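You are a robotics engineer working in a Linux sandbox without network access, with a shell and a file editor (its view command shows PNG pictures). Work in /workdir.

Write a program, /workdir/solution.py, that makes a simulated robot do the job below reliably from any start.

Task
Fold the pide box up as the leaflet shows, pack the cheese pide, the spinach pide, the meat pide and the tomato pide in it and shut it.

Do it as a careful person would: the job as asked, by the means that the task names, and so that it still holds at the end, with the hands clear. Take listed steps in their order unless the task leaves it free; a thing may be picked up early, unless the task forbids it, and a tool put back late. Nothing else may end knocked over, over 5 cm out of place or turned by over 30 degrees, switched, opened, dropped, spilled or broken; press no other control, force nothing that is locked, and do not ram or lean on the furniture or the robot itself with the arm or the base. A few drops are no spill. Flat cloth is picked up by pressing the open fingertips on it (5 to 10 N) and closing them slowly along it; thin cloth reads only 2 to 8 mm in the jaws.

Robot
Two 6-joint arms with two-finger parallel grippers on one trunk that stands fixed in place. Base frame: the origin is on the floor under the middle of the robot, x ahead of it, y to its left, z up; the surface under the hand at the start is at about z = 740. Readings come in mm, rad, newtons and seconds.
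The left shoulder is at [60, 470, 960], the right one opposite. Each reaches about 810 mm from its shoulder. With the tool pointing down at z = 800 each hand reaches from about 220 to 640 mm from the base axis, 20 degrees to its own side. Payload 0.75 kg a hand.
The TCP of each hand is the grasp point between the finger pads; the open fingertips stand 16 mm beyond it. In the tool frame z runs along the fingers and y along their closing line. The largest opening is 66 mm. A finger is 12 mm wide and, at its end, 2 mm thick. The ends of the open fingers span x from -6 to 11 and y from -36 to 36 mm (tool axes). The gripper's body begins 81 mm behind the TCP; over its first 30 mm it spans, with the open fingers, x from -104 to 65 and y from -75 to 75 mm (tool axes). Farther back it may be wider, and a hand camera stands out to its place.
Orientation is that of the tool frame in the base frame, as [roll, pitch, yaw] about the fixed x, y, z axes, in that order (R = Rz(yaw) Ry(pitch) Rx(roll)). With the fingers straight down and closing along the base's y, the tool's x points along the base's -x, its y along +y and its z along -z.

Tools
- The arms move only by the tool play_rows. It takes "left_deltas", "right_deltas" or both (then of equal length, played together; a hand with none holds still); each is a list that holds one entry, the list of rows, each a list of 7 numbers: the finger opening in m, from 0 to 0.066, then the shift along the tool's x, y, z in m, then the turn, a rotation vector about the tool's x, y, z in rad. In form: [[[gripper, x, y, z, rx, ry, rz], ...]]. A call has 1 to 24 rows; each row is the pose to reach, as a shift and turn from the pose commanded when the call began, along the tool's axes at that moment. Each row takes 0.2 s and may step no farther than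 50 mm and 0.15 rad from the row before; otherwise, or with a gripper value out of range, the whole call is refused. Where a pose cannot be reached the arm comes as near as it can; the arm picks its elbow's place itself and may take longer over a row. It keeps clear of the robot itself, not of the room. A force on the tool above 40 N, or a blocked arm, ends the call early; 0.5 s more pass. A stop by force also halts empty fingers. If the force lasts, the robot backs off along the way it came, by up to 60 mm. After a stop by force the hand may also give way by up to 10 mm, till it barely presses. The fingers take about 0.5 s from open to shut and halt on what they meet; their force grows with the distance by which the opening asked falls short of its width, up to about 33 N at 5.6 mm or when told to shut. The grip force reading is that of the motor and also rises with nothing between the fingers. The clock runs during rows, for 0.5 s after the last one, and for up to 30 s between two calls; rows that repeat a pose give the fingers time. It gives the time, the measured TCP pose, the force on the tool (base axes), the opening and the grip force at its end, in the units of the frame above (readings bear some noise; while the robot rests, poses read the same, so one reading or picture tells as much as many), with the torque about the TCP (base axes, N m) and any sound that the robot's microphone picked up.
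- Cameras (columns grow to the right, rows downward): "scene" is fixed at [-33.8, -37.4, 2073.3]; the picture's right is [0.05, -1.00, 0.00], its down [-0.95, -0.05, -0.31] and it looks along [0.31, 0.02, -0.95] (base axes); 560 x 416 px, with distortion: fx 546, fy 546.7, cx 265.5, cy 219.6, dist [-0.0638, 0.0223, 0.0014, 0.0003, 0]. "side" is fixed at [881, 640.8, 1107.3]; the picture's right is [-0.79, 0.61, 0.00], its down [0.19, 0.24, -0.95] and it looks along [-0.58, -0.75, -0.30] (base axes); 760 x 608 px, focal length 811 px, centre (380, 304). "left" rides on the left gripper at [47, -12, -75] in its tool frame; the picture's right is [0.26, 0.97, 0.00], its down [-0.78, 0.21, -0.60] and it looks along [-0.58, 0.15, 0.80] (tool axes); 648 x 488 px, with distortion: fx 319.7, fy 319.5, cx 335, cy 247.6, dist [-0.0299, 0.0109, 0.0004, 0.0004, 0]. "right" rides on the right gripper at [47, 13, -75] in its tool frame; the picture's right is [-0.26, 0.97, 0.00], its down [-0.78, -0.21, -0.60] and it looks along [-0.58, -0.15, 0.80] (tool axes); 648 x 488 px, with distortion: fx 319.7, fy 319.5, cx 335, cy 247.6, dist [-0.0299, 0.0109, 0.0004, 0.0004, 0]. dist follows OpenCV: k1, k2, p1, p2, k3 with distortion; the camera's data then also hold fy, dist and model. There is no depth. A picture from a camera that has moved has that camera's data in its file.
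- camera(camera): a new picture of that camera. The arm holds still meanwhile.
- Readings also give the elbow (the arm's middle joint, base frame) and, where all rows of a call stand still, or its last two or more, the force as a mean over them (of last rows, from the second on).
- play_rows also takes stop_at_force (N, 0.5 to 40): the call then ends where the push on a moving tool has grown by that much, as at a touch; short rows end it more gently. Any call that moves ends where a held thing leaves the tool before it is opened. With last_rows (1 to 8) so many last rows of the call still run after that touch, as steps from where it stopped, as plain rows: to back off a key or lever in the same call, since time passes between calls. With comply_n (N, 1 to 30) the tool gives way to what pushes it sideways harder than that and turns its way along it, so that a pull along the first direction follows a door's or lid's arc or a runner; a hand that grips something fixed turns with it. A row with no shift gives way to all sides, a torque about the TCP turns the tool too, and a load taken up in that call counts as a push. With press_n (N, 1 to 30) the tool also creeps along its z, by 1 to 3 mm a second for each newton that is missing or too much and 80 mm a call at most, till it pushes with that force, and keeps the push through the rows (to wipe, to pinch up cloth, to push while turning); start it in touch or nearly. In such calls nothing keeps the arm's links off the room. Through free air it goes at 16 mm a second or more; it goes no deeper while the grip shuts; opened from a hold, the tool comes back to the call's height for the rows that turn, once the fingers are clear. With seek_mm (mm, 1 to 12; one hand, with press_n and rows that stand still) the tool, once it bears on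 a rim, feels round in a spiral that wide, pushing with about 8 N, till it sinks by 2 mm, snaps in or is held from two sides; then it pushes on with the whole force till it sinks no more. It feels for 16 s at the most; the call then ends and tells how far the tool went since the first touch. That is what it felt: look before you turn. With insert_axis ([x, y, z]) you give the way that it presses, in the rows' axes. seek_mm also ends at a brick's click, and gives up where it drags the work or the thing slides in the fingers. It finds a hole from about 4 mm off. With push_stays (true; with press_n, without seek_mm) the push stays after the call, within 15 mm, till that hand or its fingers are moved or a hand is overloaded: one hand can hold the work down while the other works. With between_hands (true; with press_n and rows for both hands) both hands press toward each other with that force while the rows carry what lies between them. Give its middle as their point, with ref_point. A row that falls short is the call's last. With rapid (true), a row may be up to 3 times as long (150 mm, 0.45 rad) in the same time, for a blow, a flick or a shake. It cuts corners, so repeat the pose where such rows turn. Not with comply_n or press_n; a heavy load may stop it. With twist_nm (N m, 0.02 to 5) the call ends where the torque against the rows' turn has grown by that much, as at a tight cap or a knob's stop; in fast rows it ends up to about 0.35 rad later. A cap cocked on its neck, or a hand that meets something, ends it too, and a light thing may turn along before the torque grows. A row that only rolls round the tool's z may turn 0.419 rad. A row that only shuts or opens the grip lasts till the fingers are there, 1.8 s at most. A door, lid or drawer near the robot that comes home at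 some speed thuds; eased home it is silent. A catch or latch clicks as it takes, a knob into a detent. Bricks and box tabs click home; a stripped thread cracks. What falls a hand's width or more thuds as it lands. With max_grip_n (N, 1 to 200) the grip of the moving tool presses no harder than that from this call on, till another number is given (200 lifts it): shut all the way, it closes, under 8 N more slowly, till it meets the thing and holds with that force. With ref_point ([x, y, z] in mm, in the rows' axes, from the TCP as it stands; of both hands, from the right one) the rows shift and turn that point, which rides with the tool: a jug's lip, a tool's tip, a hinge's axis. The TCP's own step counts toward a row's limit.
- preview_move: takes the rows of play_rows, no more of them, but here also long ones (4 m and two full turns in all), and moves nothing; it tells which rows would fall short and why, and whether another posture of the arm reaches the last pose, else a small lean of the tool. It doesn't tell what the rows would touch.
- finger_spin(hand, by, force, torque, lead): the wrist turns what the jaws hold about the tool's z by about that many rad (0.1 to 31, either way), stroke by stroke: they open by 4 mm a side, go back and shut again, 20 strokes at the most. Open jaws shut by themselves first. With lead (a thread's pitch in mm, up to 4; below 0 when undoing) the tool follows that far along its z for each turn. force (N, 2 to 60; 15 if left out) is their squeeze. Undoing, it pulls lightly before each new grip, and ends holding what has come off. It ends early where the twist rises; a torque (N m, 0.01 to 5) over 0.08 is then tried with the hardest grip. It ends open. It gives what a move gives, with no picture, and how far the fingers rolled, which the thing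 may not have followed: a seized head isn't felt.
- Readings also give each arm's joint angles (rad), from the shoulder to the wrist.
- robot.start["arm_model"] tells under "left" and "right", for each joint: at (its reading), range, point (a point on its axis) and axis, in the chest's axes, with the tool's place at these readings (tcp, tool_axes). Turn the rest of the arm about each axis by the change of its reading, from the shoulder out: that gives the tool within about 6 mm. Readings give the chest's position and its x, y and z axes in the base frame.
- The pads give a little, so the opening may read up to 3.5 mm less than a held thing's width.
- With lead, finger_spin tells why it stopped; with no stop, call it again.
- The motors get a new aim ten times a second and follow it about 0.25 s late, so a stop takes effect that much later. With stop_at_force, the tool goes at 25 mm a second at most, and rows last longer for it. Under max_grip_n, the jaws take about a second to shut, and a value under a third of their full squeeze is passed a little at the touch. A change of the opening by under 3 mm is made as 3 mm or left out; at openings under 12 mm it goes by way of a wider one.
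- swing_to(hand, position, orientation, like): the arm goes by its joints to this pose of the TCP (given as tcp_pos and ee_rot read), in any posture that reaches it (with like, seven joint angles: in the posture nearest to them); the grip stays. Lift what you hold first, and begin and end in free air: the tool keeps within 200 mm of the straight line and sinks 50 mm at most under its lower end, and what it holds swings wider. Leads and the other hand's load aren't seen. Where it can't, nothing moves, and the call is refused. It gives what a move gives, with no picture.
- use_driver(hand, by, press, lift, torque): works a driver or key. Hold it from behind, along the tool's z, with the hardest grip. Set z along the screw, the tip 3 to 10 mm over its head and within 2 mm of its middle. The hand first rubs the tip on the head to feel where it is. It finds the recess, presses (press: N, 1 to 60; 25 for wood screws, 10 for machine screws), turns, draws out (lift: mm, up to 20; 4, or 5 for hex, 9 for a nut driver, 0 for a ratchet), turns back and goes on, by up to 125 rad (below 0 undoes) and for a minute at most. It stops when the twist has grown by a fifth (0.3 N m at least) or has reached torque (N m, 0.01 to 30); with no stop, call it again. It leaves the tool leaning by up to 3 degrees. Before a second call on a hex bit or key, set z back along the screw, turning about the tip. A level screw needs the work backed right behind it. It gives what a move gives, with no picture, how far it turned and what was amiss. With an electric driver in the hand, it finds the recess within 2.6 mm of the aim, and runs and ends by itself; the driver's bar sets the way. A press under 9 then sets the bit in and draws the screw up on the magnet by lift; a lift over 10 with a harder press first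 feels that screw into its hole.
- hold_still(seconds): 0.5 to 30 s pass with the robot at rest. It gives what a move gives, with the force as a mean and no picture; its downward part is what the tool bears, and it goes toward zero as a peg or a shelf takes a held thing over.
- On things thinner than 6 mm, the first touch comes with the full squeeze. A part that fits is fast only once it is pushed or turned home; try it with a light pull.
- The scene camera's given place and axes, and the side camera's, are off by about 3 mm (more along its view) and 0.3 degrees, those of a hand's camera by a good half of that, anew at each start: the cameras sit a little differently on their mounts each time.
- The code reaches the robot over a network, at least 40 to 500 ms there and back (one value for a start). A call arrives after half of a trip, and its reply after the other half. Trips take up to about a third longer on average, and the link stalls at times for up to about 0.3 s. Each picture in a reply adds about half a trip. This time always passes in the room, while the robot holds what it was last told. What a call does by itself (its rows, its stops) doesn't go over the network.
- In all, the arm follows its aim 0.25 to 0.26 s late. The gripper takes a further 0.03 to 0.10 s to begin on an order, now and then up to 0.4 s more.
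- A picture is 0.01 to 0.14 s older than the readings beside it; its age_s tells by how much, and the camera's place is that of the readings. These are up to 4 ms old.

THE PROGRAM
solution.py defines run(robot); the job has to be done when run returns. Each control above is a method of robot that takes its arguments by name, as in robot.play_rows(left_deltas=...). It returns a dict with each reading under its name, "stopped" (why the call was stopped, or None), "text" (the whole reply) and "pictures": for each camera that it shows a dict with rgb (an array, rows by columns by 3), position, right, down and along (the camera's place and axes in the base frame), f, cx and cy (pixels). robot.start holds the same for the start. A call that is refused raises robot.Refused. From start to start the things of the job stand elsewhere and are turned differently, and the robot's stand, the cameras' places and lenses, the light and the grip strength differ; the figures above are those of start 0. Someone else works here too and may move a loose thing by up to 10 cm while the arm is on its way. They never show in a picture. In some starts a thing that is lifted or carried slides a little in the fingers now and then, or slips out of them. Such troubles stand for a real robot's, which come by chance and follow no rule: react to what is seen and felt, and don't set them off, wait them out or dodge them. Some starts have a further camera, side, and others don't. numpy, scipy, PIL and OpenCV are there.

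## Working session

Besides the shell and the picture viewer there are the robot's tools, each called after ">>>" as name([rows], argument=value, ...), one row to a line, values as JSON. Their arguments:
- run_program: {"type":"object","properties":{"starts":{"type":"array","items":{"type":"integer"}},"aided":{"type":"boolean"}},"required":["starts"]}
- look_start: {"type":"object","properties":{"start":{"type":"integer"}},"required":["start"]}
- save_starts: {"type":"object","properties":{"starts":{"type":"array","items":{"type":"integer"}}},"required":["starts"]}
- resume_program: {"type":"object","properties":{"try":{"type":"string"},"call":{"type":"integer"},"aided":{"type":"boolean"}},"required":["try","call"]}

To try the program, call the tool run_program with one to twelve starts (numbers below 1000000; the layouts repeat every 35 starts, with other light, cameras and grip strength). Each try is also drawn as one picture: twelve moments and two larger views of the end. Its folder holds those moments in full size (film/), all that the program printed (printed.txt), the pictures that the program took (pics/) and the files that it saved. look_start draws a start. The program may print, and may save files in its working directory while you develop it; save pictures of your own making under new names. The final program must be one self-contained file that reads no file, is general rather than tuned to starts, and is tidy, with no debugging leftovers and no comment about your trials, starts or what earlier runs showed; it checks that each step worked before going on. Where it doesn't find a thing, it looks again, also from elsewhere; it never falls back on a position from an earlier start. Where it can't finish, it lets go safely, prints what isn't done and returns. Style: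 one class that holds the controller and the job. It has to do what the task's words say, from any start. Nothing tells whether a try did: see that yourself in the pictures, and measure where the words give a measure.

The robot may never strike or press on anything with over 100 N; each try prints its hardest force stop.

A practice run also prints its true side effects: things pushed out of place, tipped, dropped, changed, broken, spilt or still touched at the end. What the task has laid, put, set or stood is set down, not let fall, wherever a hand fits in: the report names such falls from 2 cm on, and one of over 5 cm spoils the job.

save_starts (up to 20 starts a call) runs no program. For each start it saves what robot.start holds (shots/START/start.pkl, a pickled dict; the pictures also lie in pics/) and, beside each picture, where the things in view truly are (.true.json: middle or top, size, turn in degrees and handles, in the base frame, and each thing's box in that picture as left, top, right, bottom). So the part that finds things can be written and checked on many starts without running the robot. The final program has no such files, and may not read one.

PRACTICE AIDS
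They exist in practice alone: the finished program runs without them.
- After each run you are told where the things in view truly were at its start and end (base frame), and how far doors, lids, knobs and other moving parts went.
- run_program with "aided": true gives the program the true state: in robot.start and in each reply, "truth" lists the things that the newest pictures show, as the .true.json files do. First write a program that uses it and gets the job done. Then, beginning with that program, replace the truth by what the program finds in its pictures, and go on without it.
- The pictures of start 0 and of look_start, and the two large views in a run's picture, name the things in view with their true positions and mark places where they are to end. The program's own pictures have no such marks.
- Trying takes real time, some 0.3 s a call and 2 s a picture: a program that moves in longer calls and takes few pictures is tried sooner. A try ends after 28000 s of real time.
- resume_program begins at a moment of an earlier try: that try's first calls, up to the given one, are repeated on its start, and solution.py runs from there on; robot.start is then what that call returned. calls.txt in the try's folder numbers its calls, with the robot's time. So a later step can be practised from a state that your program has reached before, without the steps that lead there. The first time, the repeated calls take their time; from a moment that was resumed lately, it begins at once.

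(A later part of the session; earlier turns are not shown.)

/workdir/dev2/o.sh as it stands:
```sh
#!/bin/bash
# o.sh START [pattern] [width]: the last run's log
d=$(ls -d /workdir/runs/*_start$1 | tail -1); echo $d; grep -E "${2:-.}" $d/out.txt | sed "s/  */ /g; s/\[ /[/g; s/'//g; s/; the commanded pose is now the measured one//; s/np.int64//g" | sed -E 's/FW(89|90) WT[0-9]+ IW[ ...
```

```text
truly, parts that move: pide box front wall turns from 90 (shut) to 0 (open) degrees: -0 at the start, -0.3 to 92 on the way, 89.4 at the end; pide box wall top turns from 90 (shut) to 0 (open) degrees: -0 at the start, -0.5 to 89.9 on the way, 84.8 at the end; pide box inner wall turns from 90 (shut) to 0 (open) degrees: -0 at the start, -0 to 126.4 on the way, 94.4 at the end; pide box left side turns from 90 (shut) to 0 (open) degrees: 0 at the start, 0 to 143.6 on the way, 91.2 at the end; pide box left front ear turns from 90 (shut) to 0 (open) degrees: -0 at the start, -22.3 to 157.8 on the way, 89.6 at the end; pide box back wall turns from 90 (shut) to 0 (open) degrees: -0 at the start, -0.9 to 90.6 on the way, 87.5 at the end; pide box right side turns from 90 (shut) to 0 (open) degrees: 0 at the start, 0 to 143.9 on the way, 91.3 at the end; pide box right front ear turns from 90 (shut) to 0 (open) degrees: -0 at the start, -21.3 to 154.8 on the way, 89.6 at the end
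The box is folded, packed and shut.

start 31: the program ran to its end; ended at 866 s after 461 calls; force stops 0; side effects: none; picture: runs/082_start31/film.png
truly, at the start (base frame, mm): pide box middle [305.0, -13.0, 741.0], turned -15.0 degrees; cheese pide middle [546.0, 346.0, 763.0], turned -83.0 degrees; pide box inside top [305.0, -11.0, 743.0], turned -15.0 degrees; spinach pide middle [555.0, 192.0, 762.0], turned -88.0 degrees; meat pide middle [565.0, 38.0, 762.0], turned -84.0 degrees; tomato pide middle [574.0, -115.0, 763.0], turned -89.0 degrees; pide box lid middle [360.0, 197.0, 741.0], turned to 0.0 degrees (shut 90.0, open 0.0); pide box lid flap middle [386.0, 294.0, 741.0], turned to 0.0 degrees (shut 90.0, open 0.0); pide box left lid wing middle [240.0, 232.0, 741.0], turned to 0.0 degrees (shut 90.0, open 0.0); pide box front wall middle [277.0, -120.0, 741.0], turned to -0.0 degrees (shut 90.0, open 0.0); pide box wall top middle [270.0, -146.0, 741.0], turned to -0.0 degrees (shut 90.0, open 0.0); pide box back wall middle [333.0, 95.0, 741.0], turned to -0.0 degrees (shut 90.0, open 0.0); pide box right lid wing middle [482.0, 168.0, 741.0], turned to 0.0 degrees (shut 90.0, open 0.0); pide box inner wall middle [263.0, -172.0, 741.0], turned to -0.0 degrees (shut 90.0, open 0.0); pide box left front ear middle [145.0, -87.0, 741.0], turned to -0.0 degrees (shut 90.0, open 0.0); pide box left back ear middle [202.0, 129.0, 741.0], turned to 0.0 degrees (shut 90.0, open 0.0)
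truly, at the end (base frame, mm): pide box middle [346.0, -10.0, 741.0], turned 4.0 degrees; cheese pide middle [420.0, -1.0, 754.0], turned -87.0 degrees; pide box inside top [346.0, -9.0, 743.0], turned 4.0 degrees; spinach pide middle [274.0, -8.0, 753.0], turned -87.0 degrees; meat pide middle [378.0, -1.0, 753.0], turned -86.0 degrees; tomato pide middle [324.0, -8.0, 754.0], turned -87.0 degrees; pide box left front ear middle [271.0, -100.0, 765.0], turned to 89.6 degrees (shut 90.0, open 0.0); pide box wall top middle [352.0, -94.0, 790.0], turned to 87.8 degrees (shut 90.0, open 0.0); pide box front wall middle [353.0, -97.0, 766.0], turned to 89.4 degrees (shut 90.0, open 0.0); pide box inner wall middle [352.0, -90.0, 766.0], turned to 91.3 degrees (shut 90.0, open 0.0); pide box lid flap middle [352.0, -85.0, 773.0], turned to 87.7 degrees (shut 90.0, open 0.0); mosaic lamp shade middle [420.0, 750.0, 799.0], turned -90.0 degrees; pide box right front ear middle [434.0, -87.0, 765.0], turned to 89.6 degrees (shut 90.0, open 0.0); pide box left side middle [235.0, -19.0, 766.0], turned to 91.3 degrees (shut 90.0, open 0.0); pide box left lid wing middle [240.0, -15.0, 772.0], turned to 91.4 degrees (shut 90.0, open 0.0); pide box back wall middle [339.0, 77.0, 766.0], turned to 87.3 degrees (shut 90.0, open 0.0)
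truly, parts that move: pide box lid turns from 90 (shut) to 0 (open) degrees: 0 at the start, -1.5 to 91.7 on the way, 91.7 at the end; pide box lid flap turns from 90 (shut) to 0 (open) degrees: 0 at the start, -10.7 to 108.8 on the way, 87.7 at the end; pide box left lid wing turns from 90 (shut) to 0 (open) degrees: 0 at the start, 0 to 172 on the way, 91.4 at the end; pide box front wall turns from 90 (shut) to 0 (open) degrees: -0 at the start, -0.3 to 90.6 on the way, 89.4 at the end; pide box wall top turns from 90 (shut) to 0 (open) degrees: -0 at the start, -0.5 to 91.2 on the way, 87.8 at the end; pide box back wall turns from 90 (shut) to 0 (open) degrees: -0 at the start, -0.9 to 90.6 on the way, 87.3 at the end; pide box right lid wing turns from 90 (shut) to 0 (open) degrees: 0 at the start, 0 to 172 on the way, 92.7 at the end; pide box inner wall turns from 90 (shut) to 0 (open) degrees: -0 at the start, -0 to 123.9 on the way, 91.3 at the end
Could not pack the cheese pide: the box has been moved
The box is folded, packed and shut.

start 33: the program ran to its end; ended at 684 s after 349 calls; force stops 0; side effects: none; picture: runs/082_start33/film.png
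truly, at the start (base frame, mm): pide box middle [288.0, -69.0, 741.0], turned -5.0 degrees; cheese pide middle [522.0, 158.0, 763.0], turned -89.0 degrees; pide box inside top [289.0, -67.0, 743.0], turned -5.0 degrees; spinach pide middle [518.0, 4.0, 762.0], turned -94.0 degrees; meat pide middle [514.0, -150.0, 762.0], turned -90.0 degrees; tomato pide middle [510.0, -304.0, 763.0], turned -95.0 degrees; pide box front wall middle [279.0, -179.0, 741.0], turned to -0.0 degrees (shut 90.0, open 0.0); pide box wall top middle [277.0, -207.0, 741.0], turned to -0.0 degrees (shut 90.0, open 0.0); pide box back wall middle [298.0, 41.0, 741.0], turned to -0.0 degrees (shut 90.0, open 0.0); pide box inner wall middle [274.0, -233.0, 741.0], turned to -0.0 degrees (shut 90.0, open 0.0); pide box lid middle [307.0, 147.0, 741.0], turned to 0.0 degrees (shut 90.0, open 0.0); pide box right front ear middle [414.0, -193.0, 741.0], turned to -0.0 degrees (shut 90.0, open 0.0); pide box left back ear middle [163.0, 53.0, 741.0], turned to 0.0 degrees (shut 90.0, open 0.0); pide box right side middle [424.0, -81.0, 741.0], turned to 0.0 degrees (shut 90.0, open 0.0); pide box left lid wing middle [182.0, 160.0, 741.0], turned to 0.0 degrees (shut 90.0, open 0.0); pide box left front ear middle [144.0, -169.0, 741.0], turned to -0.0 degrees (shut 90.0, open 0.0)
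truly, at the end (base frame, mm): pide box middle [351.0, 30.0, 741.0], turned 15.0 degrees; cheese pide middle [366.0, 21.0, 754.0], turned -82.0 degrees; pide box inside top [350.0, 32.0, 743.0], turned 15.0 degrees; spinach pide middle [518.0, 4.0, 762.0], turned -94.0 degrees; meat pide middle [514.0, -150.0, 762.0], turned -90.0 degrees; tomato pide middle [510.0, -304.0, 763.0], turned -95.0 degrees; pide box lid flap middle [278.0, 313.0, 835.0], turned to 42.8 degrees (shut 90.0, open 0.0); pide box right lid wing middle [403.0, 254.0, 807.0], turned to 92.8 degrees (shut 90.0, open 0.0); pide box lid middle [299.0, 231.0, 789.0], turned to -2.9 degrees (shut 90.0, open 0.0); mosaic lamp shade middle [370.0, 650.0, 799.0], turned -90.0 degrees; pide box left lid wing middle [197.0, 201.0, 807.0], turned to 92.8 degrees (shut 90.0, open 0.0); pide box back wall middle [324.0, 135.0, 751.0], turned to 23.3 degrees (shut 90.0, open 0.0); pide box wall top middle [372.0, -51.0, 790.0], turned to 86.9 degrees (shut 90.0, open 0.0); pide box front wall middle [373.0, -54.0, 766.0], turned to 89.4 degrees (shut 90.0, open 0.0); pide box right back ear middle [411.0, 133.0, 765.0], turned to 87.5 degrees (shut 90.0, open 0.0); pide box inner wall middle [371.0, -47.0, 766.0], turned to 92.2 degrees (shut 90.0, open 0.0)
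truly, parts that move: pide box front wall turns from 90 (shut) to 0 (open) degrees: -0 at the start, -0.2 to 90.9 on the way, 89.4 at the end; pide box wall top turns from 90 (shut) to 0 (open) degrees: -0 at the start, -0.7 to 90.1 on the way, 86.9 at the end; pide box back wall turns from 90 (shut) to 0 (open) degrees: -0 at the start, -0.9 to 90 on the way, 23.3 at the end; pide box inner wall turns from 90 (shut) to 0 (open) degrees: -0 at the start, -0 to 123.5 on the way, 92.2 at the end; pide box lid turns from 90 (shut) to 0 (open) degrees: 0 at the start, -3.1 to 14 on the way, -2.9 at the end; pide box right front ear turns from 90 (shut) to 0 (open) degrees: -0 at the start, -22.1 to 154.3 on the way, 89.6 at the end; pide box left back ear turns from 90 (shut) to 0 (open) degrees: 0 at the start, -9.2 to 155.6 on the way, 85.1 at the end; pide box right side turns from 90 (shut) to 0 (open) degrees: 0 at the start, -0.1 to 144 on the way, 91.3 at the end
Could not pack the cheese pide: the tray does not show
Could not pack the cheese pide: the tray does not show
Could not pack the cheese pide: the tray does not show
Could not pack the cheese pide: the tray does not show
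Not done: pack the cheese pide; pack the spinach pide; pack the meat pide; pack the tomato pide; shut the lid

start 51: the program ran to its end; ended at 584 s after 309 calls; force stops 0; side effects: none; picture: runs/082_start51/film.png
truly, at the start (base frame, mm): pide box middle [366.0, 52.0, 741.0], turned 32.0 degrees; cheese pide middle [633.0, -233.0, 763.0], turned 94.0 degrees; pide box inside top [365.0, 54.0, 743.0], turned 32.0 degrees; spinach pide middle [632.0, -79.0, 762.0], turned 89.0 degrees; meat pide middle [630.0, 75.0, 762.0], turned 93.0 degrees; tomato pide middle [628.0, 229.0, 763.0], turned 88.0 degrees; pide box right back ear middle [422.0, 218.0, 741.0], turned to 0.0 degrees (shut 90.0, open 0.0); pide box right lid wing middle [355.0, 305.0, 741.0], turned to 0.0 degrees (shut 90.0, open 0.0); pide box right side middle [481.0, 125.0, 741.0], turned to 0.0 degrees (shut 90.0, open 0.0); pide box back wall middle [307.0, 146.0, 741.0], turned to -0.0 degrees (shut 90.0, open 0.0); pide box lid middle [251.0, 235.0, 741.0], turned to 0.0 degrees (shut 90.0, open 0.0); pide box lid flap middle [197.0, 321.0, 741.0], turned to 0.0 degrees (shut 90.0, open 0.0); pide box right front ear middle [541.0, 30.0, 741.0], turned to -0.0 degrees (shut 90.0, open 0.0); pide box front wall middle [425.0, -41.0, 741.0], turned to -0.0 degrees (shut 90.0, open 0.0); pide box left back ear middle [193.0, 73.0, 741.0], turned to 0.0 degrees (shut 90.0, open 0.0); pide box left lid wing middle [143.0, 171.0, 741.0], turned to 0.0 degrees (shut 90.0, open 0.0)
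truly, at the end (base frame, mm): pide box middle [327.0, -31.0, 741.0], turned 1.0 degrees; cheese pide middle [633.0, -233.0, 763.0], turned 94.0 degrees; pide box inside top [327.0, -29.0, 743.0], turned 1.0 degrees; spinach pide middle [632.0, -79.0, 762.0], turned 89.0 degrees; meat pide middle [630.0, 75.0, 762.0], turned 93.0 degrees; tomato pide middle [628.0, 229.0, 763.0], turned 88.0 degrees; pide box lid flap middle [322.0, 234.0, 887.0], turned to 1.2 degrees (shut 90.0, open 0.0); pide box wall top middle [328.0, -115.0, 790.0], turned to 85.4 degrees (shut 90.0, open 0.0); pide box left lid wing middle [198.0, 156.0, 825.0], turned to -0.1 degrees (shut 90.0, open 0.0); pide box lid middle [323.0, 156.0, 823.0], turned to -0.8 degrees (shut 90.0, open 0.0); pide box left front ear middle [247.0, -116.0, 765.0], turned to 89.6 degrees (shut 90.0, open 0.0); pide box front wall middle [328.0, -118.0, 766.0], turned to 89.4 degrees (shut 90.0, open 0.0); pide box inner wall middle [328.0, -111.0, 767.0], turned to 93.7 degrees (shut 90.0, open 0.0); pide box right front ear middle [410.0, -113.0, 765.0], turned to 89.6 degrees (shut 90.0, open 0.0); pide box right lid wing middle [430.0, 149.0, 840.0], turned to 92.1 degrees (shut 90.0, open 0.0); pide box left side middle [216.0, -33.0, 766.0], turned to 91.4 degrees (shut 90.0, open 0.0)
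truly, parts that move: pide box right back ear turns from 90 (shut) to 0 (open) degrees: 0 at the start, -20 to 147.5 on the way, 87.7 at the end; pide box right lid wing turns from 90 (shut) to 0 (open) degrees: 0 at the start, 0 to 172 on the way, 92.1 at the end; pide box right side turns from 90 (shut) to 0 (open) degrees: 0 at the start, -0.1 to 143.2 on the way, 91.3 at the end; pide box back wall turns from 90 (shut) to 0 (open) degrees: -0 at the start, -0.2 to 90.3 on the way, 39.7 at the end; pide box lid turns from 90 (shut) to 0 (open) degrees: 0 at the start, -1.8 to 14.3 on the way, -0.8 at the end; pide box lid flap turns from 90 (shut) to 0 (open) degrees: 0 at the start, -13.8 to 46.3 on the way, 1.2 at the end; pide box right front ear turns from 90 (shut) to 0 (open) degrees: -0 at the start, -22.2 to 154.3 on the way, 89.6 at the end; pide box front wall turns from 90 (shut) to 0 (open) degrees: -0 at the start, -0.2 to 91 on the way, 89.4 at the end
Could not fold the near wing: the near wing is not in the jaws
Could not fold the near wing: the near wing is not in the jaws
Could not fold the near wing: the near wing is not in the jaws
Could not fold the near wing: the near wing is not in the jaws
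Not done: fold the near wing; fold the flap; pack the cheese pide; pack the spinach pide; pack the meat pide; pack the tomato pide; shut the lid

start 52: the program ran to its end; ended at 628 s after 299 calls; force stops 0; side effects: none; picture: runs/082_start52/film.png
truly, at the start (base frame, mm): pide box middle [343.0, -158.0, 741.0], turned -12.0 degrees; cheese pide middle [576.0, 172.0, 763.0], turned -88.0 degrees; pide box inside top [343.0, -156.0, 743.0], turned -12.0 degrees; spinach pide middle [574.0, 18.0, 762.0], turned -93.0 degrees; meat pide middle [573.0, -136.0, 762.0], turned -89.0 degrees; tomato pide middle [572.0, -290.0, 763.0], turned -94.0 degrees; pide box front wall middle [319.0, -266.0, 741.0], turned to -0.0 degrees (shut 90.0, open 0.0); pide box wall top middle [314.0, -293.0, 741.0], turned to -0.0 degrees (shut 90.0, open 0.0); pide box inner wall middle [308.0, -319.0, 741.0], turned to -0.0 degrees (shut 90.0, open 0.0); pide box lid middle [388.0, 53.0, 741.0], turned to 0.0 degrees (shut 90.0, open 0.0); pide box right front ear middle [452.0, -296.0, 741.0], turned to -0.0 degrees (shut 90.0, open 0.0); pide box left lid wing middle [266.0, 83.0, 741.0], turned to 0.0 degrees (shut 90.0, open 0.0); pide box lid flap middle [409.0, 152.0, 741.0], turned to 0.0 degrees (shut 90.0, open 0.0); pide box right side middle [475.0, -187.0, 741.0], turned to 0.0 degrees (shut 90.0, open 0.0); pide box left front ear middle [187.0, -240.0, 741.0], turned to -0.0 degrees (shut 90.0, open 0.0); pide box back wall middle [366.0, -50.0, 741.0], turned to -0.0 degrees (shut 90.0, open 0.0)
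truly, at the end (base frame, mm): pide box middle [337.0, -40.0, 741.0], turned -1.0 degrees; cheese pide middle [576.0, 172.0, 763.0], turned -88.0 degrees; pide box inside top [337.0, -38.0, 743.0], turned -1.0 degrees; spinach pide middle [574.0, 18.0, 762.0], turned -93.0 degrees; meat pide middle [573.0, -136.0, 762.0], turned -89.0 degrees; tomato pide middle [572.0, -290.0, 763.0], turned -94.0 degrees; pide box lid flap middle [344.0, 226.0, 886.0], turned to -2.9 degrees (shut 90.0, open 0.0); mosaic lamp shade middle [420.0, 650.0, 799.0], turned -90.0 degrees; pide box wall top middle [335.0, -123.0, 790.0], turned to 86.3 degrees (shut 90.0, open 0.0); pide box left lid wing middle [216.0, 153.0, 826.0], turned to 1.1 degrees (shut 90.0, open 0.0); pide box left front ear middle [253.0, -121.0, 765.0], turned to 89.6 degrees (shut 90.0, open 0.0); pide box lid middle [342.0, 147.0, 824.0], turned to -0.6 degrees (shut 90.0, open 0.0); pide box front wall middle [335.0, -127.0, 766.0], turned to 89.4 degrees (shut 90.0, open 0.0); pide box inner wall middle [335.0, -119.0, 766.0], turned to 92.8 degrees (shut 90.0, open 0.0); pide box right front ear middle [417.0, -125.0, 765.0], turned to 89.6 degrees (shut 90.0, open 0.0); pide box right lid wing middle [448.0, 135.0, 840.0], turned to 92.7 degrees (shut 90.0, open 0.0)
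truly, parts that move: pide box front wall turns from 90 (shut) to 0 (open) degrees: -0 at the start, -0.3 to 90.8 on the way, 89.4 at the end; pide box wall top turns from 90 (shut) to 0 (open) degrees: -0 at the start, -0.6 to 90.2 on the way, 86.3 at the end; pide box inner wall turns from 90 (shut) to 0 (open) degrees: -0 at the start, -0 to 122.8 on the way, 92.8 at the end; pide box lid turns from 90 (shut) to 0 (open) degrees: 0 at the start, -1.9 to 14.3 on the way, -0.6 at the end; pide box right front ear turns from 90 (shut) to 0 (open) degrees: -0 at the start, -22.7 to 155 on the way, 89.6 at the end; pide box left lid wing turns from 90 (shut) to 0 (open) degrees: 0 at the start, 0 to 1.5 on the way, 1.1 at the end; pide box lid flap turns from 90 (shut) to 0 (open) degrees: 0 at the start, -16.3 to 46.1 on the way, -2.9 at the end; pide box right side turns from 90 (shut) to 0 (open) degrees: 0 at the start, 0 to 143 on the way, 91.3 at the end
Could not fold the near wing: the near wing is not in the jaws
Could not fold the near wing: the near wing is not in the jaws
Could not fold the near wing: the near wing is not in the jaws
Could not fold the near wing: the near wing is not in the jaws
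Not done: fold the near wing; fold the flap; pack the cheese pide; pack the spinach pide; pack the meat pide; pack the tomato pide; shut the lid

start 45: the program ran to its end; ended at 766 s after 350 calls; force stops 0; side effects: none; picture: runs/082_start45/film.png
truly, at the start (base frame, mm): pide box middle [263.0, -67.0, 741.0], turned -14.0 degrees; cheese pide middle [528.0, 271.0, 763.0], turned -90.0 degrees; pide box inside top [263.0, -65.0, 743.0], turned -14.0 degrees; spinach pide middle [521.0, 117.0, 762.0], turned -95.0 degrees; meat pide middle [514.0, -37.0, 762.0], turned -91.0 degrees; tomato pide middle [507.0, -191.0, 763.0], turned -96.0 degrees; pide box lid middle [317.0, 142.0, 741.0], turned to 0.0 degrees (shut 90.0, open 0.0); pide box lid flap middle [342.0, 240.0, 741.0], turned to 0.0 degrees (shut 90.0, open 0.0); pide box right lid wing middle [439.0, 114.0, 741.0], turned to 0.0 degrees (shut 90.0, open 0.0); pide box back wall middle [291.0, 40.0, 741.0], turned to -0.0 degrees (shut 90.0, open 0.0); pide box left lid wing middle [196.0, 177.0, 741.0], turned to 0.0 degrees (shut 90.0, open 0.0); pide box right back ear middle [422.0, 6.0, 741.0], turned to 0.0 degrees (shut 90.0, open 0.0); pide box left back ear middle [159.0, 73.0, 741.0], turned to 0.0 degrees (shut 90.0, open 0.0); pide board middle [518.0, 40.0, 746.0], turned -93.0 degrees; pide box front wall middle [235.0, -174.0, 741.0], turned to -0.0 degrees (shut 90.0, open 0.0); pide box wall top middle [228.0, -201.0, 741.0], turned to -0.0 degrees (shut 90.0, open 0.0)
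truly, at the end (base frame, mm): pide box middle [351.0, 53.0, 741.0], turned 14.0 degrees; cheese pide middle [374.0, 43.0, 754.0], turned -70.0 degrees; pide box inside top [351.0, 55.0, 743.0], turned 14.0 degrees; spinach pide middle [522.0, 117.0, 762.0], turned -95.0 degrees; meat pide middle [515.0, -37.0, 762.0], turned -91.0 degrees; tomato pide middle [508.0, -191.0, 763.0], turned -96.0 degrees; pide box lid flap middle [274.0, 351.0, 789.0], turned to 43.3 degrees (shut 90.0, open 0.0); pide box right lid wing middle [400.0, 288.0, 781.0], turned to 93.4 degrees (shut 90.0, open 0.0); pide box lid middle [298.0, 261.0, 762.0], turned to -3.3 degrees (shut 90.0, open 0.0); pide box left lid wing middle [195.0, 235.0, 781.0], turned to 93.3 degrees (shut 90.0, open 0.0); mosaic lamp shade middle [370.0, 700.0, 799.0], turned -90.0 degrees; pide box back wall middle [324.0, 160.0, 746.0], turned to 11.3 degrees (shut 90.0, open 0.0); pide box right back ear middle [412.0, 155.0, 765.0], turned to 88.7 degrees (shut 90.0, open 0.0); pide box left back ear middle [249.0, 113.0, 765.0], turned to 90.4 degrees (shut 90.0, open 0.0); pide box wall top middle [372.0, -28.0, 790.0], turned to 86.8 degrees (shut 90.0, open 0.0); pide box front wall middle [373.0, -31.0, 766.0], turned to 89.4 degrees (shut 90.0, open 0.0)
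truly, parts that move: pide box lid turns from 90 (shut) to 0 (open) degrees: 0 at the start, -4.7 to 14.4 on the way, -3.3 at the end; pide box lid flap turns from 90 (shut) to 0 (open) degrees: 0 at the start, -15.8 to 109.5 on the way, 43.3 at the end; pide box right lid wing turns from 90 (shut) to 0 (open) degrees: 0 at the start, 0 to 172 on the way, 93.4 at the end; pide box back wall turns from 90 (shut) to 0 (open) degrees: -0 at the start, -0.1 to 89.9 on the way, 11.3 at the end; pide box left lid wing turns from 90 (shut) to 0 (open) degrees: 0 at the start, 0 to 172 on the way, 93.3 at the end; pide box right back ear turns from 90 (shut) to 0 (open) degrees: 0 at the start, -22 to 149.8 on the way, 88.7 at the end; pide box left back ear turns from 90 (shut) to 0 (open) degrees: 0 at the start, -9.4 to 152.6 on the way, 90.4 at the end; pide box front wall turns from 90 (shut) to 0 (open) degrees: -0 at the start, -0.3 to 90.6 on the way, 89.4 at the end
Could not pack the cheese pide: the tray does not show
Could not pack the cheese pide: the tray does not show
Could not pack the cheese pide: the tray does not show
Could not pack the cheese pide: the tray does not show
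Not done: pack the cheese pide; pack the spinach pide; pack the meat pide; pack the tomato pide; shut the lid

start 37: the program ran to its end; ended at 476 s after 263 calls; force stops 3, the hardest at 47 N; side effects: pide box is still touched; picture: runs/082_start37/film.png
truly, at the start (base frame, mm): pide box middle [367.0, -123.0, 741.0], turned 7.0 degrees; cheese pide middle [640.0, 230.0, 763.0], turned -88.0 degrees; pide box inside top [367.0, -121.0, 743.0], turned 7.0 degrees; spinach pide middle [637.0, 76.0, 762.0], turned -93.0 degrees; meat pide middle [634.0, -78.0, 762.0], turned -89.0 degrees; tomato pide middle [632.0, -232.0, 763.0], turned -94.0 degrees; mosaic lamp shade middle [470.0, 650.0, 799.0], turned -90.0 degrees; brass shade ring middle [400.0, 770.0, 747.0], turned -90.0 degrees; pide box left side middle [233.0, -139.0, 741.0], turned to 0.0 degrees (shut 90.0, open 0.0); pide box front wall middle [381.0, -233.0, 741.0], turned to -0.0 degrees (shut 90.0, open 0.0); pide box left front ear middle [246.0, -251.0, 741.0], turned to -0.0 degrees (shut 90.0, open 0.0); pide box wall top middle [384.0, -260.0, 741.0], turned to -0.0 degrees (shut 90.0, open 0.0); pide box inner wall middle [387.0, -286.0, 741.0], turned to -0.0 degrees (shut 90.0, open 0.0); pide box back wall middle [354.0, -13.0, 741.0], turned to -0.0 degrees (shut 90.0, open 0.0); pide box left back ear middle [219.0, -30.0, 741.0], turned to 0.0 degrees (shut 90.0, open 0.0); pide box right side middle [502.0, -106.0, 741.0], turned to 0.0 degrees (shut 90.0, open 0.0)
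truly, at the end (base frame, mm): pide box middle [293.0, 445.0, 934.0], turned 0.0 degrees; cheese pide middle [640.0, 230.0, 763.0], turned -88.0 degrees; pide box inside top [293.0, 444.0, 936.0], turned 0.0 degrees; spinach pide middle [637.0, 76.0, 762.0], turned -93.0 degrees; meat pide middle [634.0, -78.0, 762.0], turned -89.0 degrees; tomato pide middle [632.0, -232.0, 763.0], turned -94.0 degrees; pide box back wall middle [292.0, 497.0, 1032.0], turned to -9.5 degrees (shut 90.0, open 0.0); pide box left back ear middle [174.0, 472.0, 1043.0], turned to -8.5 degrees (shut 90.0, open 0.0); pide box right back ear middle [408.0, 473.0, 1044.0], turned to -0.9 degrees (shut 90.0, open 0.0); pide box left side middle [179.0, 423.0, 944.0], turned to 83.3 degrees (shut 90.0, open 0.0); pide box right side middle [408.0, 425.0, 945.0], turned to 82.0 degrees (shut 90.0, open 0.0); pide box lid middle [291.0, 561.0, 1116.0], turned to -1.6 degrees (shut 90.0, open 0.0); pide box inner wall middle [294.0, 352.0, 870.0], turned to 67.4 degrees (shut 90.0, open 0.0); pide box front wall middle [294.0, 383.0, 851.0], turned to 49.7 degrees (shut 90.0, open 0.0); pide box left front ear middle [208.0, 381.0, 867.0], turned to 81.5 degrees (shut 90.0, open 0.0); pide box right front ear middle [380.0, 382.0, 868.0], turned to 80.5 degrees (shut 90.0, open 0.0)
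truly, parts that move: pide box left side turns from 90 (shut) to 0 (open) degrees: 0 at the start, 0 to 143.3 on the way, 83.3 at the end; pide box front wall turns from 90 (shut) to 0 (open) degrees: -0 at the start, -0.2 to 91.2 on the way, 49.7 at the end; pide box left front ear turns from 90 (shut) to 0 (open) degrees: -0 at the start, -22.9 to 156.3 on the way, 81.5 at the end; pide box wall top turns from 90 (shut) to 0 (open) degrees: -0 at the start, -0.6 to 59.9 on the way, 31.7 at the end; pide box inner wall turns from 90 (shut) to 0 (open) degrees: -0 at the start, -0 to 123.9 on the way, 67.4 at the end; pide box back wall turns from 90 (shut) to 0 (open) degrees: -0 at the start, -31.4 to 0.6 on the way, -9.5 at the end; pide box left back ear turns from 90 (shut) to 0 (open) degrees: 0 at the start, -20.3 to 0.1 on the way, -8.5 at the end; pide box right side turns from 90 (shut) to 0 (open) degrees: 0 at the start, -0.1 to 141.5 on the way, 82 at the end
Could not fold the near side and its front ear: the box has been moved
Could not fold and lock the front wall: stopped in row 6 (left hand): the force on the tool passed its limit at 46 N (the readings are from after the stop); the commanded pose is now the measured one
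Could not fold and lock the front wall: the box has been moved
Could not fold and lock the front wall: the tabs have not clicked
Could not fold and lock the front wall: stopped in row 2 (left hand): the force on the tool passed its limit at 44 N (the readings are from after the stop); the commanded pose is now the measured one
Not done: fold and lock the front wall; fold the far back ear; fold the near back ear; raise the lid; fold the far wing; fold the near wing; fold the flap; pack the cheese pide; pack the spinach pide; pack the meat pide; pack the tomato pide; shut the lid

start 39: the program ran to its end; ended at 587 s after 306 calls; force stops 2, the hardest at 43 N; side effects: none; picture: runs/082_start39/film.png
truly, at the start (base frame, mm): pide box middle [262.0, -35.0, 741.0], turned -2.0 degrees; cheese pide middle [522.0, 203.0, 763.0], turned -88.0 degrees; pide box inside top [262.0, -33.0, 743.0], turned -2.0 degrees; spinach pide middle [519.0, 49.0, 762.0], turned -93.0 degrees; meat pide middle [515.0, -105.0, 762.0], turned -89.0 degrees; tomato pide middle [511.0, -259.0, 763.0], turned -94.0 degrees; pide box front wall middle [259.0, -145.0, 741.0], turned to -0.0 degrees (shut 90.0, open 0.0); pide box right front ear middle [394.0, -151.0, 741.0], turned to -0.0 degrees (shut 90.0, open 0.0); pide box wall top middle [258.0, -173.0, 741.0], turned to -0.0 degrees (shut 90.0, open 0.0); pide box inner wall middle [257.0, -200.0, 741.0], turned to -0.0 degrees (shut 90.0, open 0.0); pide box right side middle [397.0, -38.0, 741.0], turned to 0.0 degrees (shut 90.0, open 0.0); pide box left front ear middle [123.0, -143.0, 741.0], turned to -0.0 degrees (shut 90.0, open 0.0); pide box back wall middle [265.0, 76.0, 741.0], turned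 to -0.0 degrees (shut 90.0, open 0.0); pide board middle [517.0, -28.0, 746.0], turned -91.0 degrees; pide box right back ear middle [400.0, 72.0, 741.0], turned to 0.0 degrees (shut 90.0, open 0.0); pide box left side middle [126.0, -31.0, 741.0], turned to 0.0 degrees (shut 90.0, open 0.0)
truly, at the end (base frame, mm): pide box middle [340.0, -33.0, 741.0], turned 1.0 degrees; cheese pide middle [522.0, 203.0, 763.0], turned -88.0 degrees; pide box inside top [340.0, -32.0, 743.0], turned 1.0 degrees; spinach pide middle [519.0, 49.0, 762.0], turned -93.0 degrees; meat pide middle [515.0, -105.0, 762.0], turned -89.0 degrees; tomato pide middle [511.0, -259.0, 763.0], turned -94.0 degrees; pide box lid flap middle [337.0, 255.0, 848.0], turned to -29.9 degrees (shut 90.0, open 0.0); mosaic lamp shade middle [370.0, 650.0, 799.0], turned -90.0 degrees; pide box left lid wing middle [227.0, 157.0, 825.0], turned to 75.7 degrees (shut 90.0, open 0.0); pide box lid middle [338.0, 165.0, 808.0], turned to -2.3 degrees (shut 90.0, open 0.0); pide box wall top middle [341.0, -117.0, 790.0], turned to 86.2 degrees (shut 90.0, open 0.0); pide box left front ear middle [259.0, -118.0, 765.0], turned to 89.6 degrees (shut 90.0, open 0.0); pide box front wall middle [341.0, -120.0, 766.0], turned to 89.4 degrees (shut 90.0, open 0.0); pide box inner wall middle [341.0, -113.0, 766.0], turned to 92.9 degrees (shut 90.0, open 0.0); pide box right lid wing middle [444.0, 159.0, 825.0], turned to 92.4 degrees (shut 90.0, open 0.0); pide box right front ear middle [423.0, -116.0, 765.0], turned to 89.6 degrees (shut 90.0, open 0.0)
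truly, parts that move: pide box front wall turns from 90 (shut) to 0 (open) degrees: -0 at the start, -0.3 to 90.8 on the way, 89.4 at the end; pide box right front ear turns from 90 (shut) to 0 (open) degrees: -0 at the start, -22.7 to 154.9 on the way, 89.6 at the end; pide box wall top turns from 90 (shut) to 0 (open) degrees: -0 at the start, -0.5 to 91.2 on the way, 86.2 at the end; pide box inner wall turns from 90 (shut) to 0 (open) degrees: -0 at the start, -0 to 122.9 on the way, 92.9 at the end; pide box right side turns from 90 (shut) to 0 (open) degrees: 0 at the start, -0.1 to 144.2 on the way, 91.1 at the end; pide box left front ear turns from 90 (shut) to 0 (open) degrees: -0 at the start, -22.5 to 156.6 on the way, 89.6 at the end; pide box back wall turns from 90 (shut) to 0 (open) degrees: -0 at the start, -0.7 to 90.4 on the way, 32.2 at the end; pide box right back ear turns from 90 (shut) to 0 (open) degrees: 0 at the start, -22.5 to 145.6 on the way, 86.9 at the end
Could not fold the near wing: stopped in row 3 (left hand): the force on the tool passed its limit at 40 N (the readings are from after the stop); the commanded pose is now the measured one
Could not fold the near wing: stopped in row 4 (left hand): the force on the tool passed its limit at 43 N (the readings are from after the stop); the commanded pose is now the measured one
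Could not fold the near wing: the near wing is not in the jaws
Could not fold the near wing: the near wing is not in the jaws
Not done: fold the near wing; fold the flap; pack the cheese pide; pack the spinach pide; pack the meat pide; pack the tomato pide; shut the lid

start 61: the program ran to its end; ended at 861 s after 450 calls; force stops 0; side effects: none; picture: runs/082_start61/film.png
truly, at the start (base frame, mm): pide box middle [335.0, 33.0, 741.0], turned 6.0 degrees; cheese pide middle [584.0, 247.0, 763.0], turned -88.0 degrees; pide box inside top [335.0, 35.0, 743.0], turned 6.0 degrees; spinach pide middle [583.0, 93.0, 762.0], turned -93.0 degrees; meat pide middle [581.0, -61.0, 762.0], turned -89.0 degrees; tomato pide middle [579.0, -215.0, 763.0], turned -94.0 degrees; pide box back wall middle [324.0, 143.0, 741.0], turned to -0.0 degrees (shut 90.0, open 0.0); pide box lid middle [314.0, 248.0, 741.0], turned to 0.0 degrees (shut 90.0, open 0.0); pide box right back ear middle [459.0, 156.0, 741.0], turned to 0.0 degrees (shut 90.0, open 0.0); pide box right lid wing middle [439.0, 263.0, 741.0], turned to 0.0 degrees (shut 90.0, open 0.0); pide box wall top middle [348.0, -105.0, 741.0], turned to -0.0 degrees (shut 90.0, open 0.0); pide box front wall middle [346.0, -77.0, 741.0], turned to -0.0 degrees (shut 90.0, open 0.0); pide box inner wall middle [351.0, -131.0, 741.0], turned to -0.0 degrees (shut 90.0, open 0.0); pide box lid flap middle [304.0, 349.0, 741.0], turned to 0.0 degrees (shut 90.0, open 0.0); pide box right side middle [470.0, 46.0, 741.0], turned to 0.0 degrees (shut 90.0, open 0.0); pide box left lid wing middle [189.0, 239.0, 741.0], turned to 0.0 degrees (shut 90.0, open 0.0)
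truly, at the end (base frame, mm): pide box middle [344.0, -9.0, 741.0], turned 3.0 degrees; cheese pide middle [417.0, -3.0, 754.0], turned -91.0 degrees; pide box inside top [344.0, -7.0, 743.0], turned 3.0 degrees; spinach pide middle [272.0, -6.0, 753.0], turned -88.0 degrees; meat pide middle [375.0, -1.0, 753.0], turned -88.0 degrees; tomato pide middle [324.0, -7.0, 754.0], turned -88.0 degrees; pide box wall top middle [348.0, -92.0, 790.0], turned to 86.2 degrees (shut 90.0, open 0.0); pide box left front ear middle [267.0, -96.0, 765.0], turned to 89.6 degrees (shut 90.0, open 0.0); pide box front wall middle [349.0, -96.0, 766.0], turned to 89.4 degrees (shut 90.0, open 0.0); pide box inner wall middle [348.0, -89.0, 766.0], turned to 92.9 degrees (shut 90.0, open 0.0); pide box lid flap middle [348.0, -84.0, 771.0], turned to 87.3 degrees (shut 90.0, open 0.0); pide box right front ear middle [430.0, -88.0, 765.0], turned to 89.6 degrees (shut 90.0, open 0.0); pide box left side middle [233.0, -14.0, 766.0], turned to 91.2 degrees (shut 90.0, open 0.0); pide box left lid wing middle [238.0, -10.0, 771.0], turned to 91.7 degrees (shut 90.0, open 0.0); pide box back wall middle [340.0, 79.0, 766.0], turned to 87.3 degrees (shut 90.0, open 0.0); pide box left back ear middle [256.0, 70.0, 765.0], turned to 89.5 degrees (shut 90.0, open 0.0)
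truly, parts that move: pide box back wall turns from 90 (shut) to 0 (open) degrees: -0 at the start, -0.9 to 90.6 on the way, 87.3 at the end; pide box lid turns from 90 (shut) to 0 (open) degrees: 0 at the start, -0.6 to 92.4 on the way, 92.3 at the end; pide box right back ear turns from 90 (shut) to 0 (open) degrees: 0 at the start, -20.6 to 149.5 on the way, 89.5 at the end; pide box right lid wing turns from 90 (shut) to 0 (open) degrees: 0 at the start, 0 to 172 on the way, 91.5 at the end; pide box wall top turns from 90 (shut) to 0 (open) degrees: -0 at the start, -0.4 to 90 on the way, 86.2 at the end; pide box front wall turns from 90 (shut) to 0 (open) degrees: -0 at the start, -0.2 to 90.6 on the way, 89.4 at the end; pide box inner wall turns from 90 (shut) to 0 (open) degrees: -0 at the start, -0.1 to 123.3 on the way, 92.9 at the end; pide box lid flap turns from 90 (shut) to 0 (open) degrees: 0 at the start, -15.9 to 108.6 on the way, 87.3 at the end
Could not pack the cheese pide: the box has been moved
The box is folded, packed and shut.

start 64: the program ran to its end; ended at 975 s after 464 calls; force stops 0; side effects: none; picture: runs/082_start64/film.png
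truly, at the start (base frame, mm): pide box middle [402.0, -2.0, 741.0], turned 18.0 degrees; cheese pide middle [594.0, 255.0, 763.0], turned -82.0 degrees; pide box inside top [401.0, 0.0, 743.0], turned 18.0 degrees; spinach pide middle [608.0, 102.0, 762.0], turned -87.0 degrees; meat pide middle [621.0, -52.0, 762.0], turned -83.0 degrees; tomato pide middle [635.0, -205.0, 763.0], turned -88.0 degrees; pide box left front ear middle [307.0, -150.0, 741.0], turned to -0.0 degrees (shut 90.0, open 0.0); pide box left side middle [273.0, -43.0, 741.0], turned to 0.0 degrees (shut 90.0, open 0.0); pide box front wall middle [435.0, -108.0, 741.0], turned to -0.0 degrees (shut 90.0, open 0.0); pide box wall top middle [444.0, -134.0, 741.0], turned to -0.0 degrees (shut 90.0, open 0.0); pide box lid middle [336.0, 204.0, 741.0], turned to 0.0 degrees (shut 90.0, open 0.0); pide box inner wall middle [452.0, -159.0, 741.0], turned to -0.0 degrees (shut 90.0, open 0.0); pide box right lid wing middle [455.0, 245.0, 741.0], turned to 0.0 degrees (shut 90.0, open 0.0); pide box back wall middle [368.0, 104.0, 741.0], turned to -0.0 degrees (shut 90.0, open 0.0); pide box lid flap middle [306.0, 300.0, 741.0], turned to 0.0 degrees (shut 90.0, open 0.0); pide box right back ear middle [497.0, 144.0, 741.0], turned to 0.0 degrees (shut 90.0, open 0.0)
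truly, at the end (base frame, mm): pide box middle [328.0, -9.0, 741.0], turned 2.0 degrees; cheese pide middle [401.0, -3.0, 754.0], turned -90.0 degrees; pide box inside top [328.0, -7.0, 743.0], turned 2.0 degrees; spinach pide middle [253.0, -7.0, 753.0], turned -89.0 degrees; meat pide middle [359.0, -7.0, 753.0], turned -88.0 degrees; tomato pide middle [304.0, -8.0, 754.0], turned -91.0 degrees; pide box wall top middle [331.0, -93.0, 790.0], turned to 86.8 degrees (shut 90.0, open 0.0); pide box left front ear middle [249.0, -95.0, 765.0], turned to 89.6 degrees (shut 90.0, open 0.0); pide box front wall middle [331.0, -96.0, 766.0], turned to 89.4 degrees (shut 90.0, open 0.0); pide box inner wall middle [331.0, -89.0, 766.0], turned to 92.3 degrees (shut 90.0, open 0.0); pide box lid flap middle [330.0, -84.0, 763.0], turned to 84.9 degrees (shut 90.0, open 0.0); pide box right front ear middle [412.0, -90.0, 765.0], turned to 89.6 degrees (shut 90.0, open 0.0); pide box back wall middle [325.0, 78.0, 766.0], turned to 87.5 degrees (shut 90.0, open 0.0); pide box left side middle [217.0, -13.0, 766.0], turned to 91.2 degrees (shut 90.0, open 0.0); pide box left back ear middle [241.0, 72.0, 765.0], turned to 89.5 degrees (shut 90.0, open 0.0)
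truly, parts that move: pide box left front ear turns from 90 (shut) to 0 (open) degrees: -0 at the start, -22.2 to 155.8 on the way, 89.6 at the end; pide box left side turns from 90 (shut) to 0 (open) degrees: 0 at the start, -0.1 to 143.8 on the way, 91.2 at the end; pide box front wall turns from 90 (shut) to 0 (open) degrees: -0 at the start, -0.2 to 90.6 on the way, 89.4 at the end; pide box wall top turns from 90 (shut) to 0 (open) degrees: -0 at the start, -0.2 to 90.6 on the way, 86.8 at the end; pide box lid turns from 90 (shut) to 0 (open) degrees: 0 at the start, -0.9 to 94.8 on the way, 94.8 at the end; pide box inner wall turns from 90 (shut) to 0 (open) degrees: -0 at the start, -0 to 123.1 on the way, 92.3 at the end; pide box right lid wing turns from 90 (shut) to 0 (open) degrees: 0 at the start, 0 to 172 on the way, 91.9 at the end; pide box back wall turns from 90 (shut) to 0 (open) degrees: -0 at the start, -0.6 to 90.6 on the way, 87.5 at the end
The box is folded, packed and shut.
```

```bash
cd /workdir/dev2; for s in 23 51 52 39; do ./o.sh $s "." 175 | sed -n '/MARK fold the far wing/,/MARK setback/p' | head -16; echo; done
```

```text
[273 518s] MARK fold the far wing 273
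[273 518s] CHECK left joints [-0.66, -0.26, 2.5, -0.61, 0.88, 2.97] line [25, 34, 525, 546]
[276 530s] see left ok 94/5 tip [-123.4 256.1 150.6] moved [0.7 1.5 -0.2] box [326.8 -10.8 0.4] err [3.8 0.7 -0.3] BW42 LID-10 FLAP23 ns92 nbe86 fs92 ffe88 fbe94 fw94 | true B
[276 530s] CHECK left joints [-0.7, -0.21, 2.51, -0.65, 0.8, 2.98] line [25, 34, 525, 549]
[276 530s] CHECK left stand 5 line [25, 34, 525, 549]
[277 532s] RESET time_s: 531.8
left_tcp_pos: [184.0, 223.5, 857.7]
left_ee_rot: [2.686, 0.15, -0.098]
left_wrist_force: [1.1, -0.3, 2.3]
left_torque: [0.01, 0.12, -0.07]
left_finger_gap: 65.6
left_grasp_force: 0.1
left_joint angles: [0.792, -0.087, 0.0, 2.527, 0.771, 0.654, -3.026]
left_elbow: [82.9, 445.8, 1263.9]
[277 532s] lost command left [34.5 -50.1 -1.2 60.6 53.8 -62.4]
[277 532s] CHECK left joints [-0.83, -0.07, 2.51, -0.78, 0.63, 3.02] line [25, 34, 525, 550]

[246 462s] MARK fold the far wing 246
[249 474s] see left ok 88/2 tip [-123.6 251.5 157.2] moved [1.4 0.4 0.6] box [327.4 -11.6 0.4] err [2.4 -3.9 -0.9] FW87 WT87 IW90 BW45 LID-10 FLAP16 nfe88 nbe85 fs92 fbe90 fw9
[249 474s] CHECK left stand 8 line [25, 34, 525, 549]
[250 475s] RESET time_s: 475.4
left_tcp_pos: [182.6, 222.3, 866.3]
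left_ee_rot: [2.728, 0.199, -0.04]
left_wrist_force: [0.9, -0.6, 2.4]
left_torque: [0.07, 0.1, -0.07]
left_finger_gap: 66.1
left_grasp_force: 0.1
left_joint angles: [0.806, -0.101, 0.0, 2.491, 0.688, 0.712, -2.854]
left_elbow: [79.9, 448.9, 1263.9]
l
[250 475s] lost command left [30.7 -60.9 -6.6 63. 62.8 -44. ]
[250 475s] CHECK left stand 4 line [25, 34, 525, 550]
[251 477s] RESET time_s: 476.7

[238 494s] MARK fold the far wing 238
[238 494s] CHECK left joints [-0.62, -0.21, 2.48, -0.72, 0.83, 3.01] line [25, 34, 525, 546]
[241 503s] see left ok 86/8 tip [-125. 258.4 140.4] moved [-1.2 -0.2 0.4] box [335.9 -13.8 0.3] err [0.8 5.9 1.1] FW88 WT87 IW90 BW39 LID-9 FLAP20 nbe80 fbe91 fw92 | true BW37
[241 503s] CHECK left joints [-0.66, -0.16, 2.49, -0.76, 0.76, 3.03] line [25, 34, 525, 549]
[241 503s] CHECK left stand 4 line [25, 34, 525, 549]
[242 505s] lost command left [1.1 -1.4 2.5 -3.5 -4.4 -113.7]
[242 505s] CHECK left joints [-0.78, -0.02, 2.49, -0.89, 0.6, 3.08] line [25, 34, 525, 550]
[242 505s] CHECK left stand 8 line [25, 34, 525, 550]
[243 506s] RESET time_s: 506.3
left_tcp_pos: [201.1, 206.6, 846.1]
left_ee_rot: [2.66, 0.171, 0.011]
left_wrist_force: [0.1, 0.3, -2.9]
left_torque: [-0.01, -0.12, 0.06]
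left_finger_gap: 49.8
left_grasp_force: 0.0
left_joint angles: [0.785, 0.002, 0.0, 2.492, 0.895, 0.586, -3.051]

[238 452s] MARK fold the far wing 238
[241 464s] see left ok 97/1 tip [-124.4 243.3 167.7] moved [1.8 0.4 0.2] box [332.8 -13.7 0.8] err [-3.2 -0.1 0.1] FW88 WT87 IW90 BW44 LID-8 FLAP16 nfe88 nbe82 fs92 fbe89 fw88
[241 464s] CHECK left joints [-0.81, -0.09, 2.46, -0.71, 0.68, 2.92] line [25, 34, 525, 549]
[241 464s] CHECK left stand 5 line [25, 34, 525, 549]
[242 466s] CHECK left joints [-0.84, -0.06, 2.45, -0.74, 0.64, 2.92] line [25, 34, 525, 550]
[242 466s] CHECK left stand 8 line [25, 34, 525, 550]
[243 469s] pinches near wing left tip [-136. 162.9 158.1] err [-0. 0.1 0.9] rot [0. -0.2 -0.1] F [-1.4 0.5 0.6] gap 2.5
[246 479s] pinches near wing left tip [-87.5 177.1 152.9] err [0.6 0.8 -0.4] rot [0.5 -0.1 -0.5] F [-4.6 4.3 2. ] gap 2.0
[249 484s] judge [(258), (77)]
[249 484s] see left ok 244/3 tip [-124. 198.2 225.1] moved [1.6 -0. 0.4] box [333. -13.2 1.3] err [-3.3 0.3 0.6] FW88 WT87 IW90 BW45 LID-2 FLAP16 nfe88 nbe83 nw69 fs92 fbe89 f
[250 484s] see scene ok 182/0 box [332.7 -13.5 1.1] err [-3.6 0.1 0.6] FW88 WT87 IW90 BW45 LID-2 FLAP16 nfe88 nbe82 nw69 fs92 fbe89 fw89 | true BW42 nbe90 fbe88
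[250 484s] MARK turned near wing 250
[252 488s] see left ok 241/0 tip [-104.5 284.5 185.3] moved [-0.3 0.2 -0.3] box [332.7 -13.7 1.2] err [-3.7 -0. 0.6] FW88 WT86 IW90 BW45 LID-3 FLAP16 nfe88 nbe81 nw68 fs92 fbe
[253 490s] !! stopped in row 3 (left hand): the force on the tool passed its limit at 40 N (the readings are from after the stop) []
[253 490s] RESET stopped in row 3 (left hand): the force on the tool passed its limit at 40 N (the readings are from after the stop)
[254 491s] SETBACK fold the near wing stopped in row 3 (left hand): the force on the tool passed its limit at 40 N (the readings are from after the stop)
```

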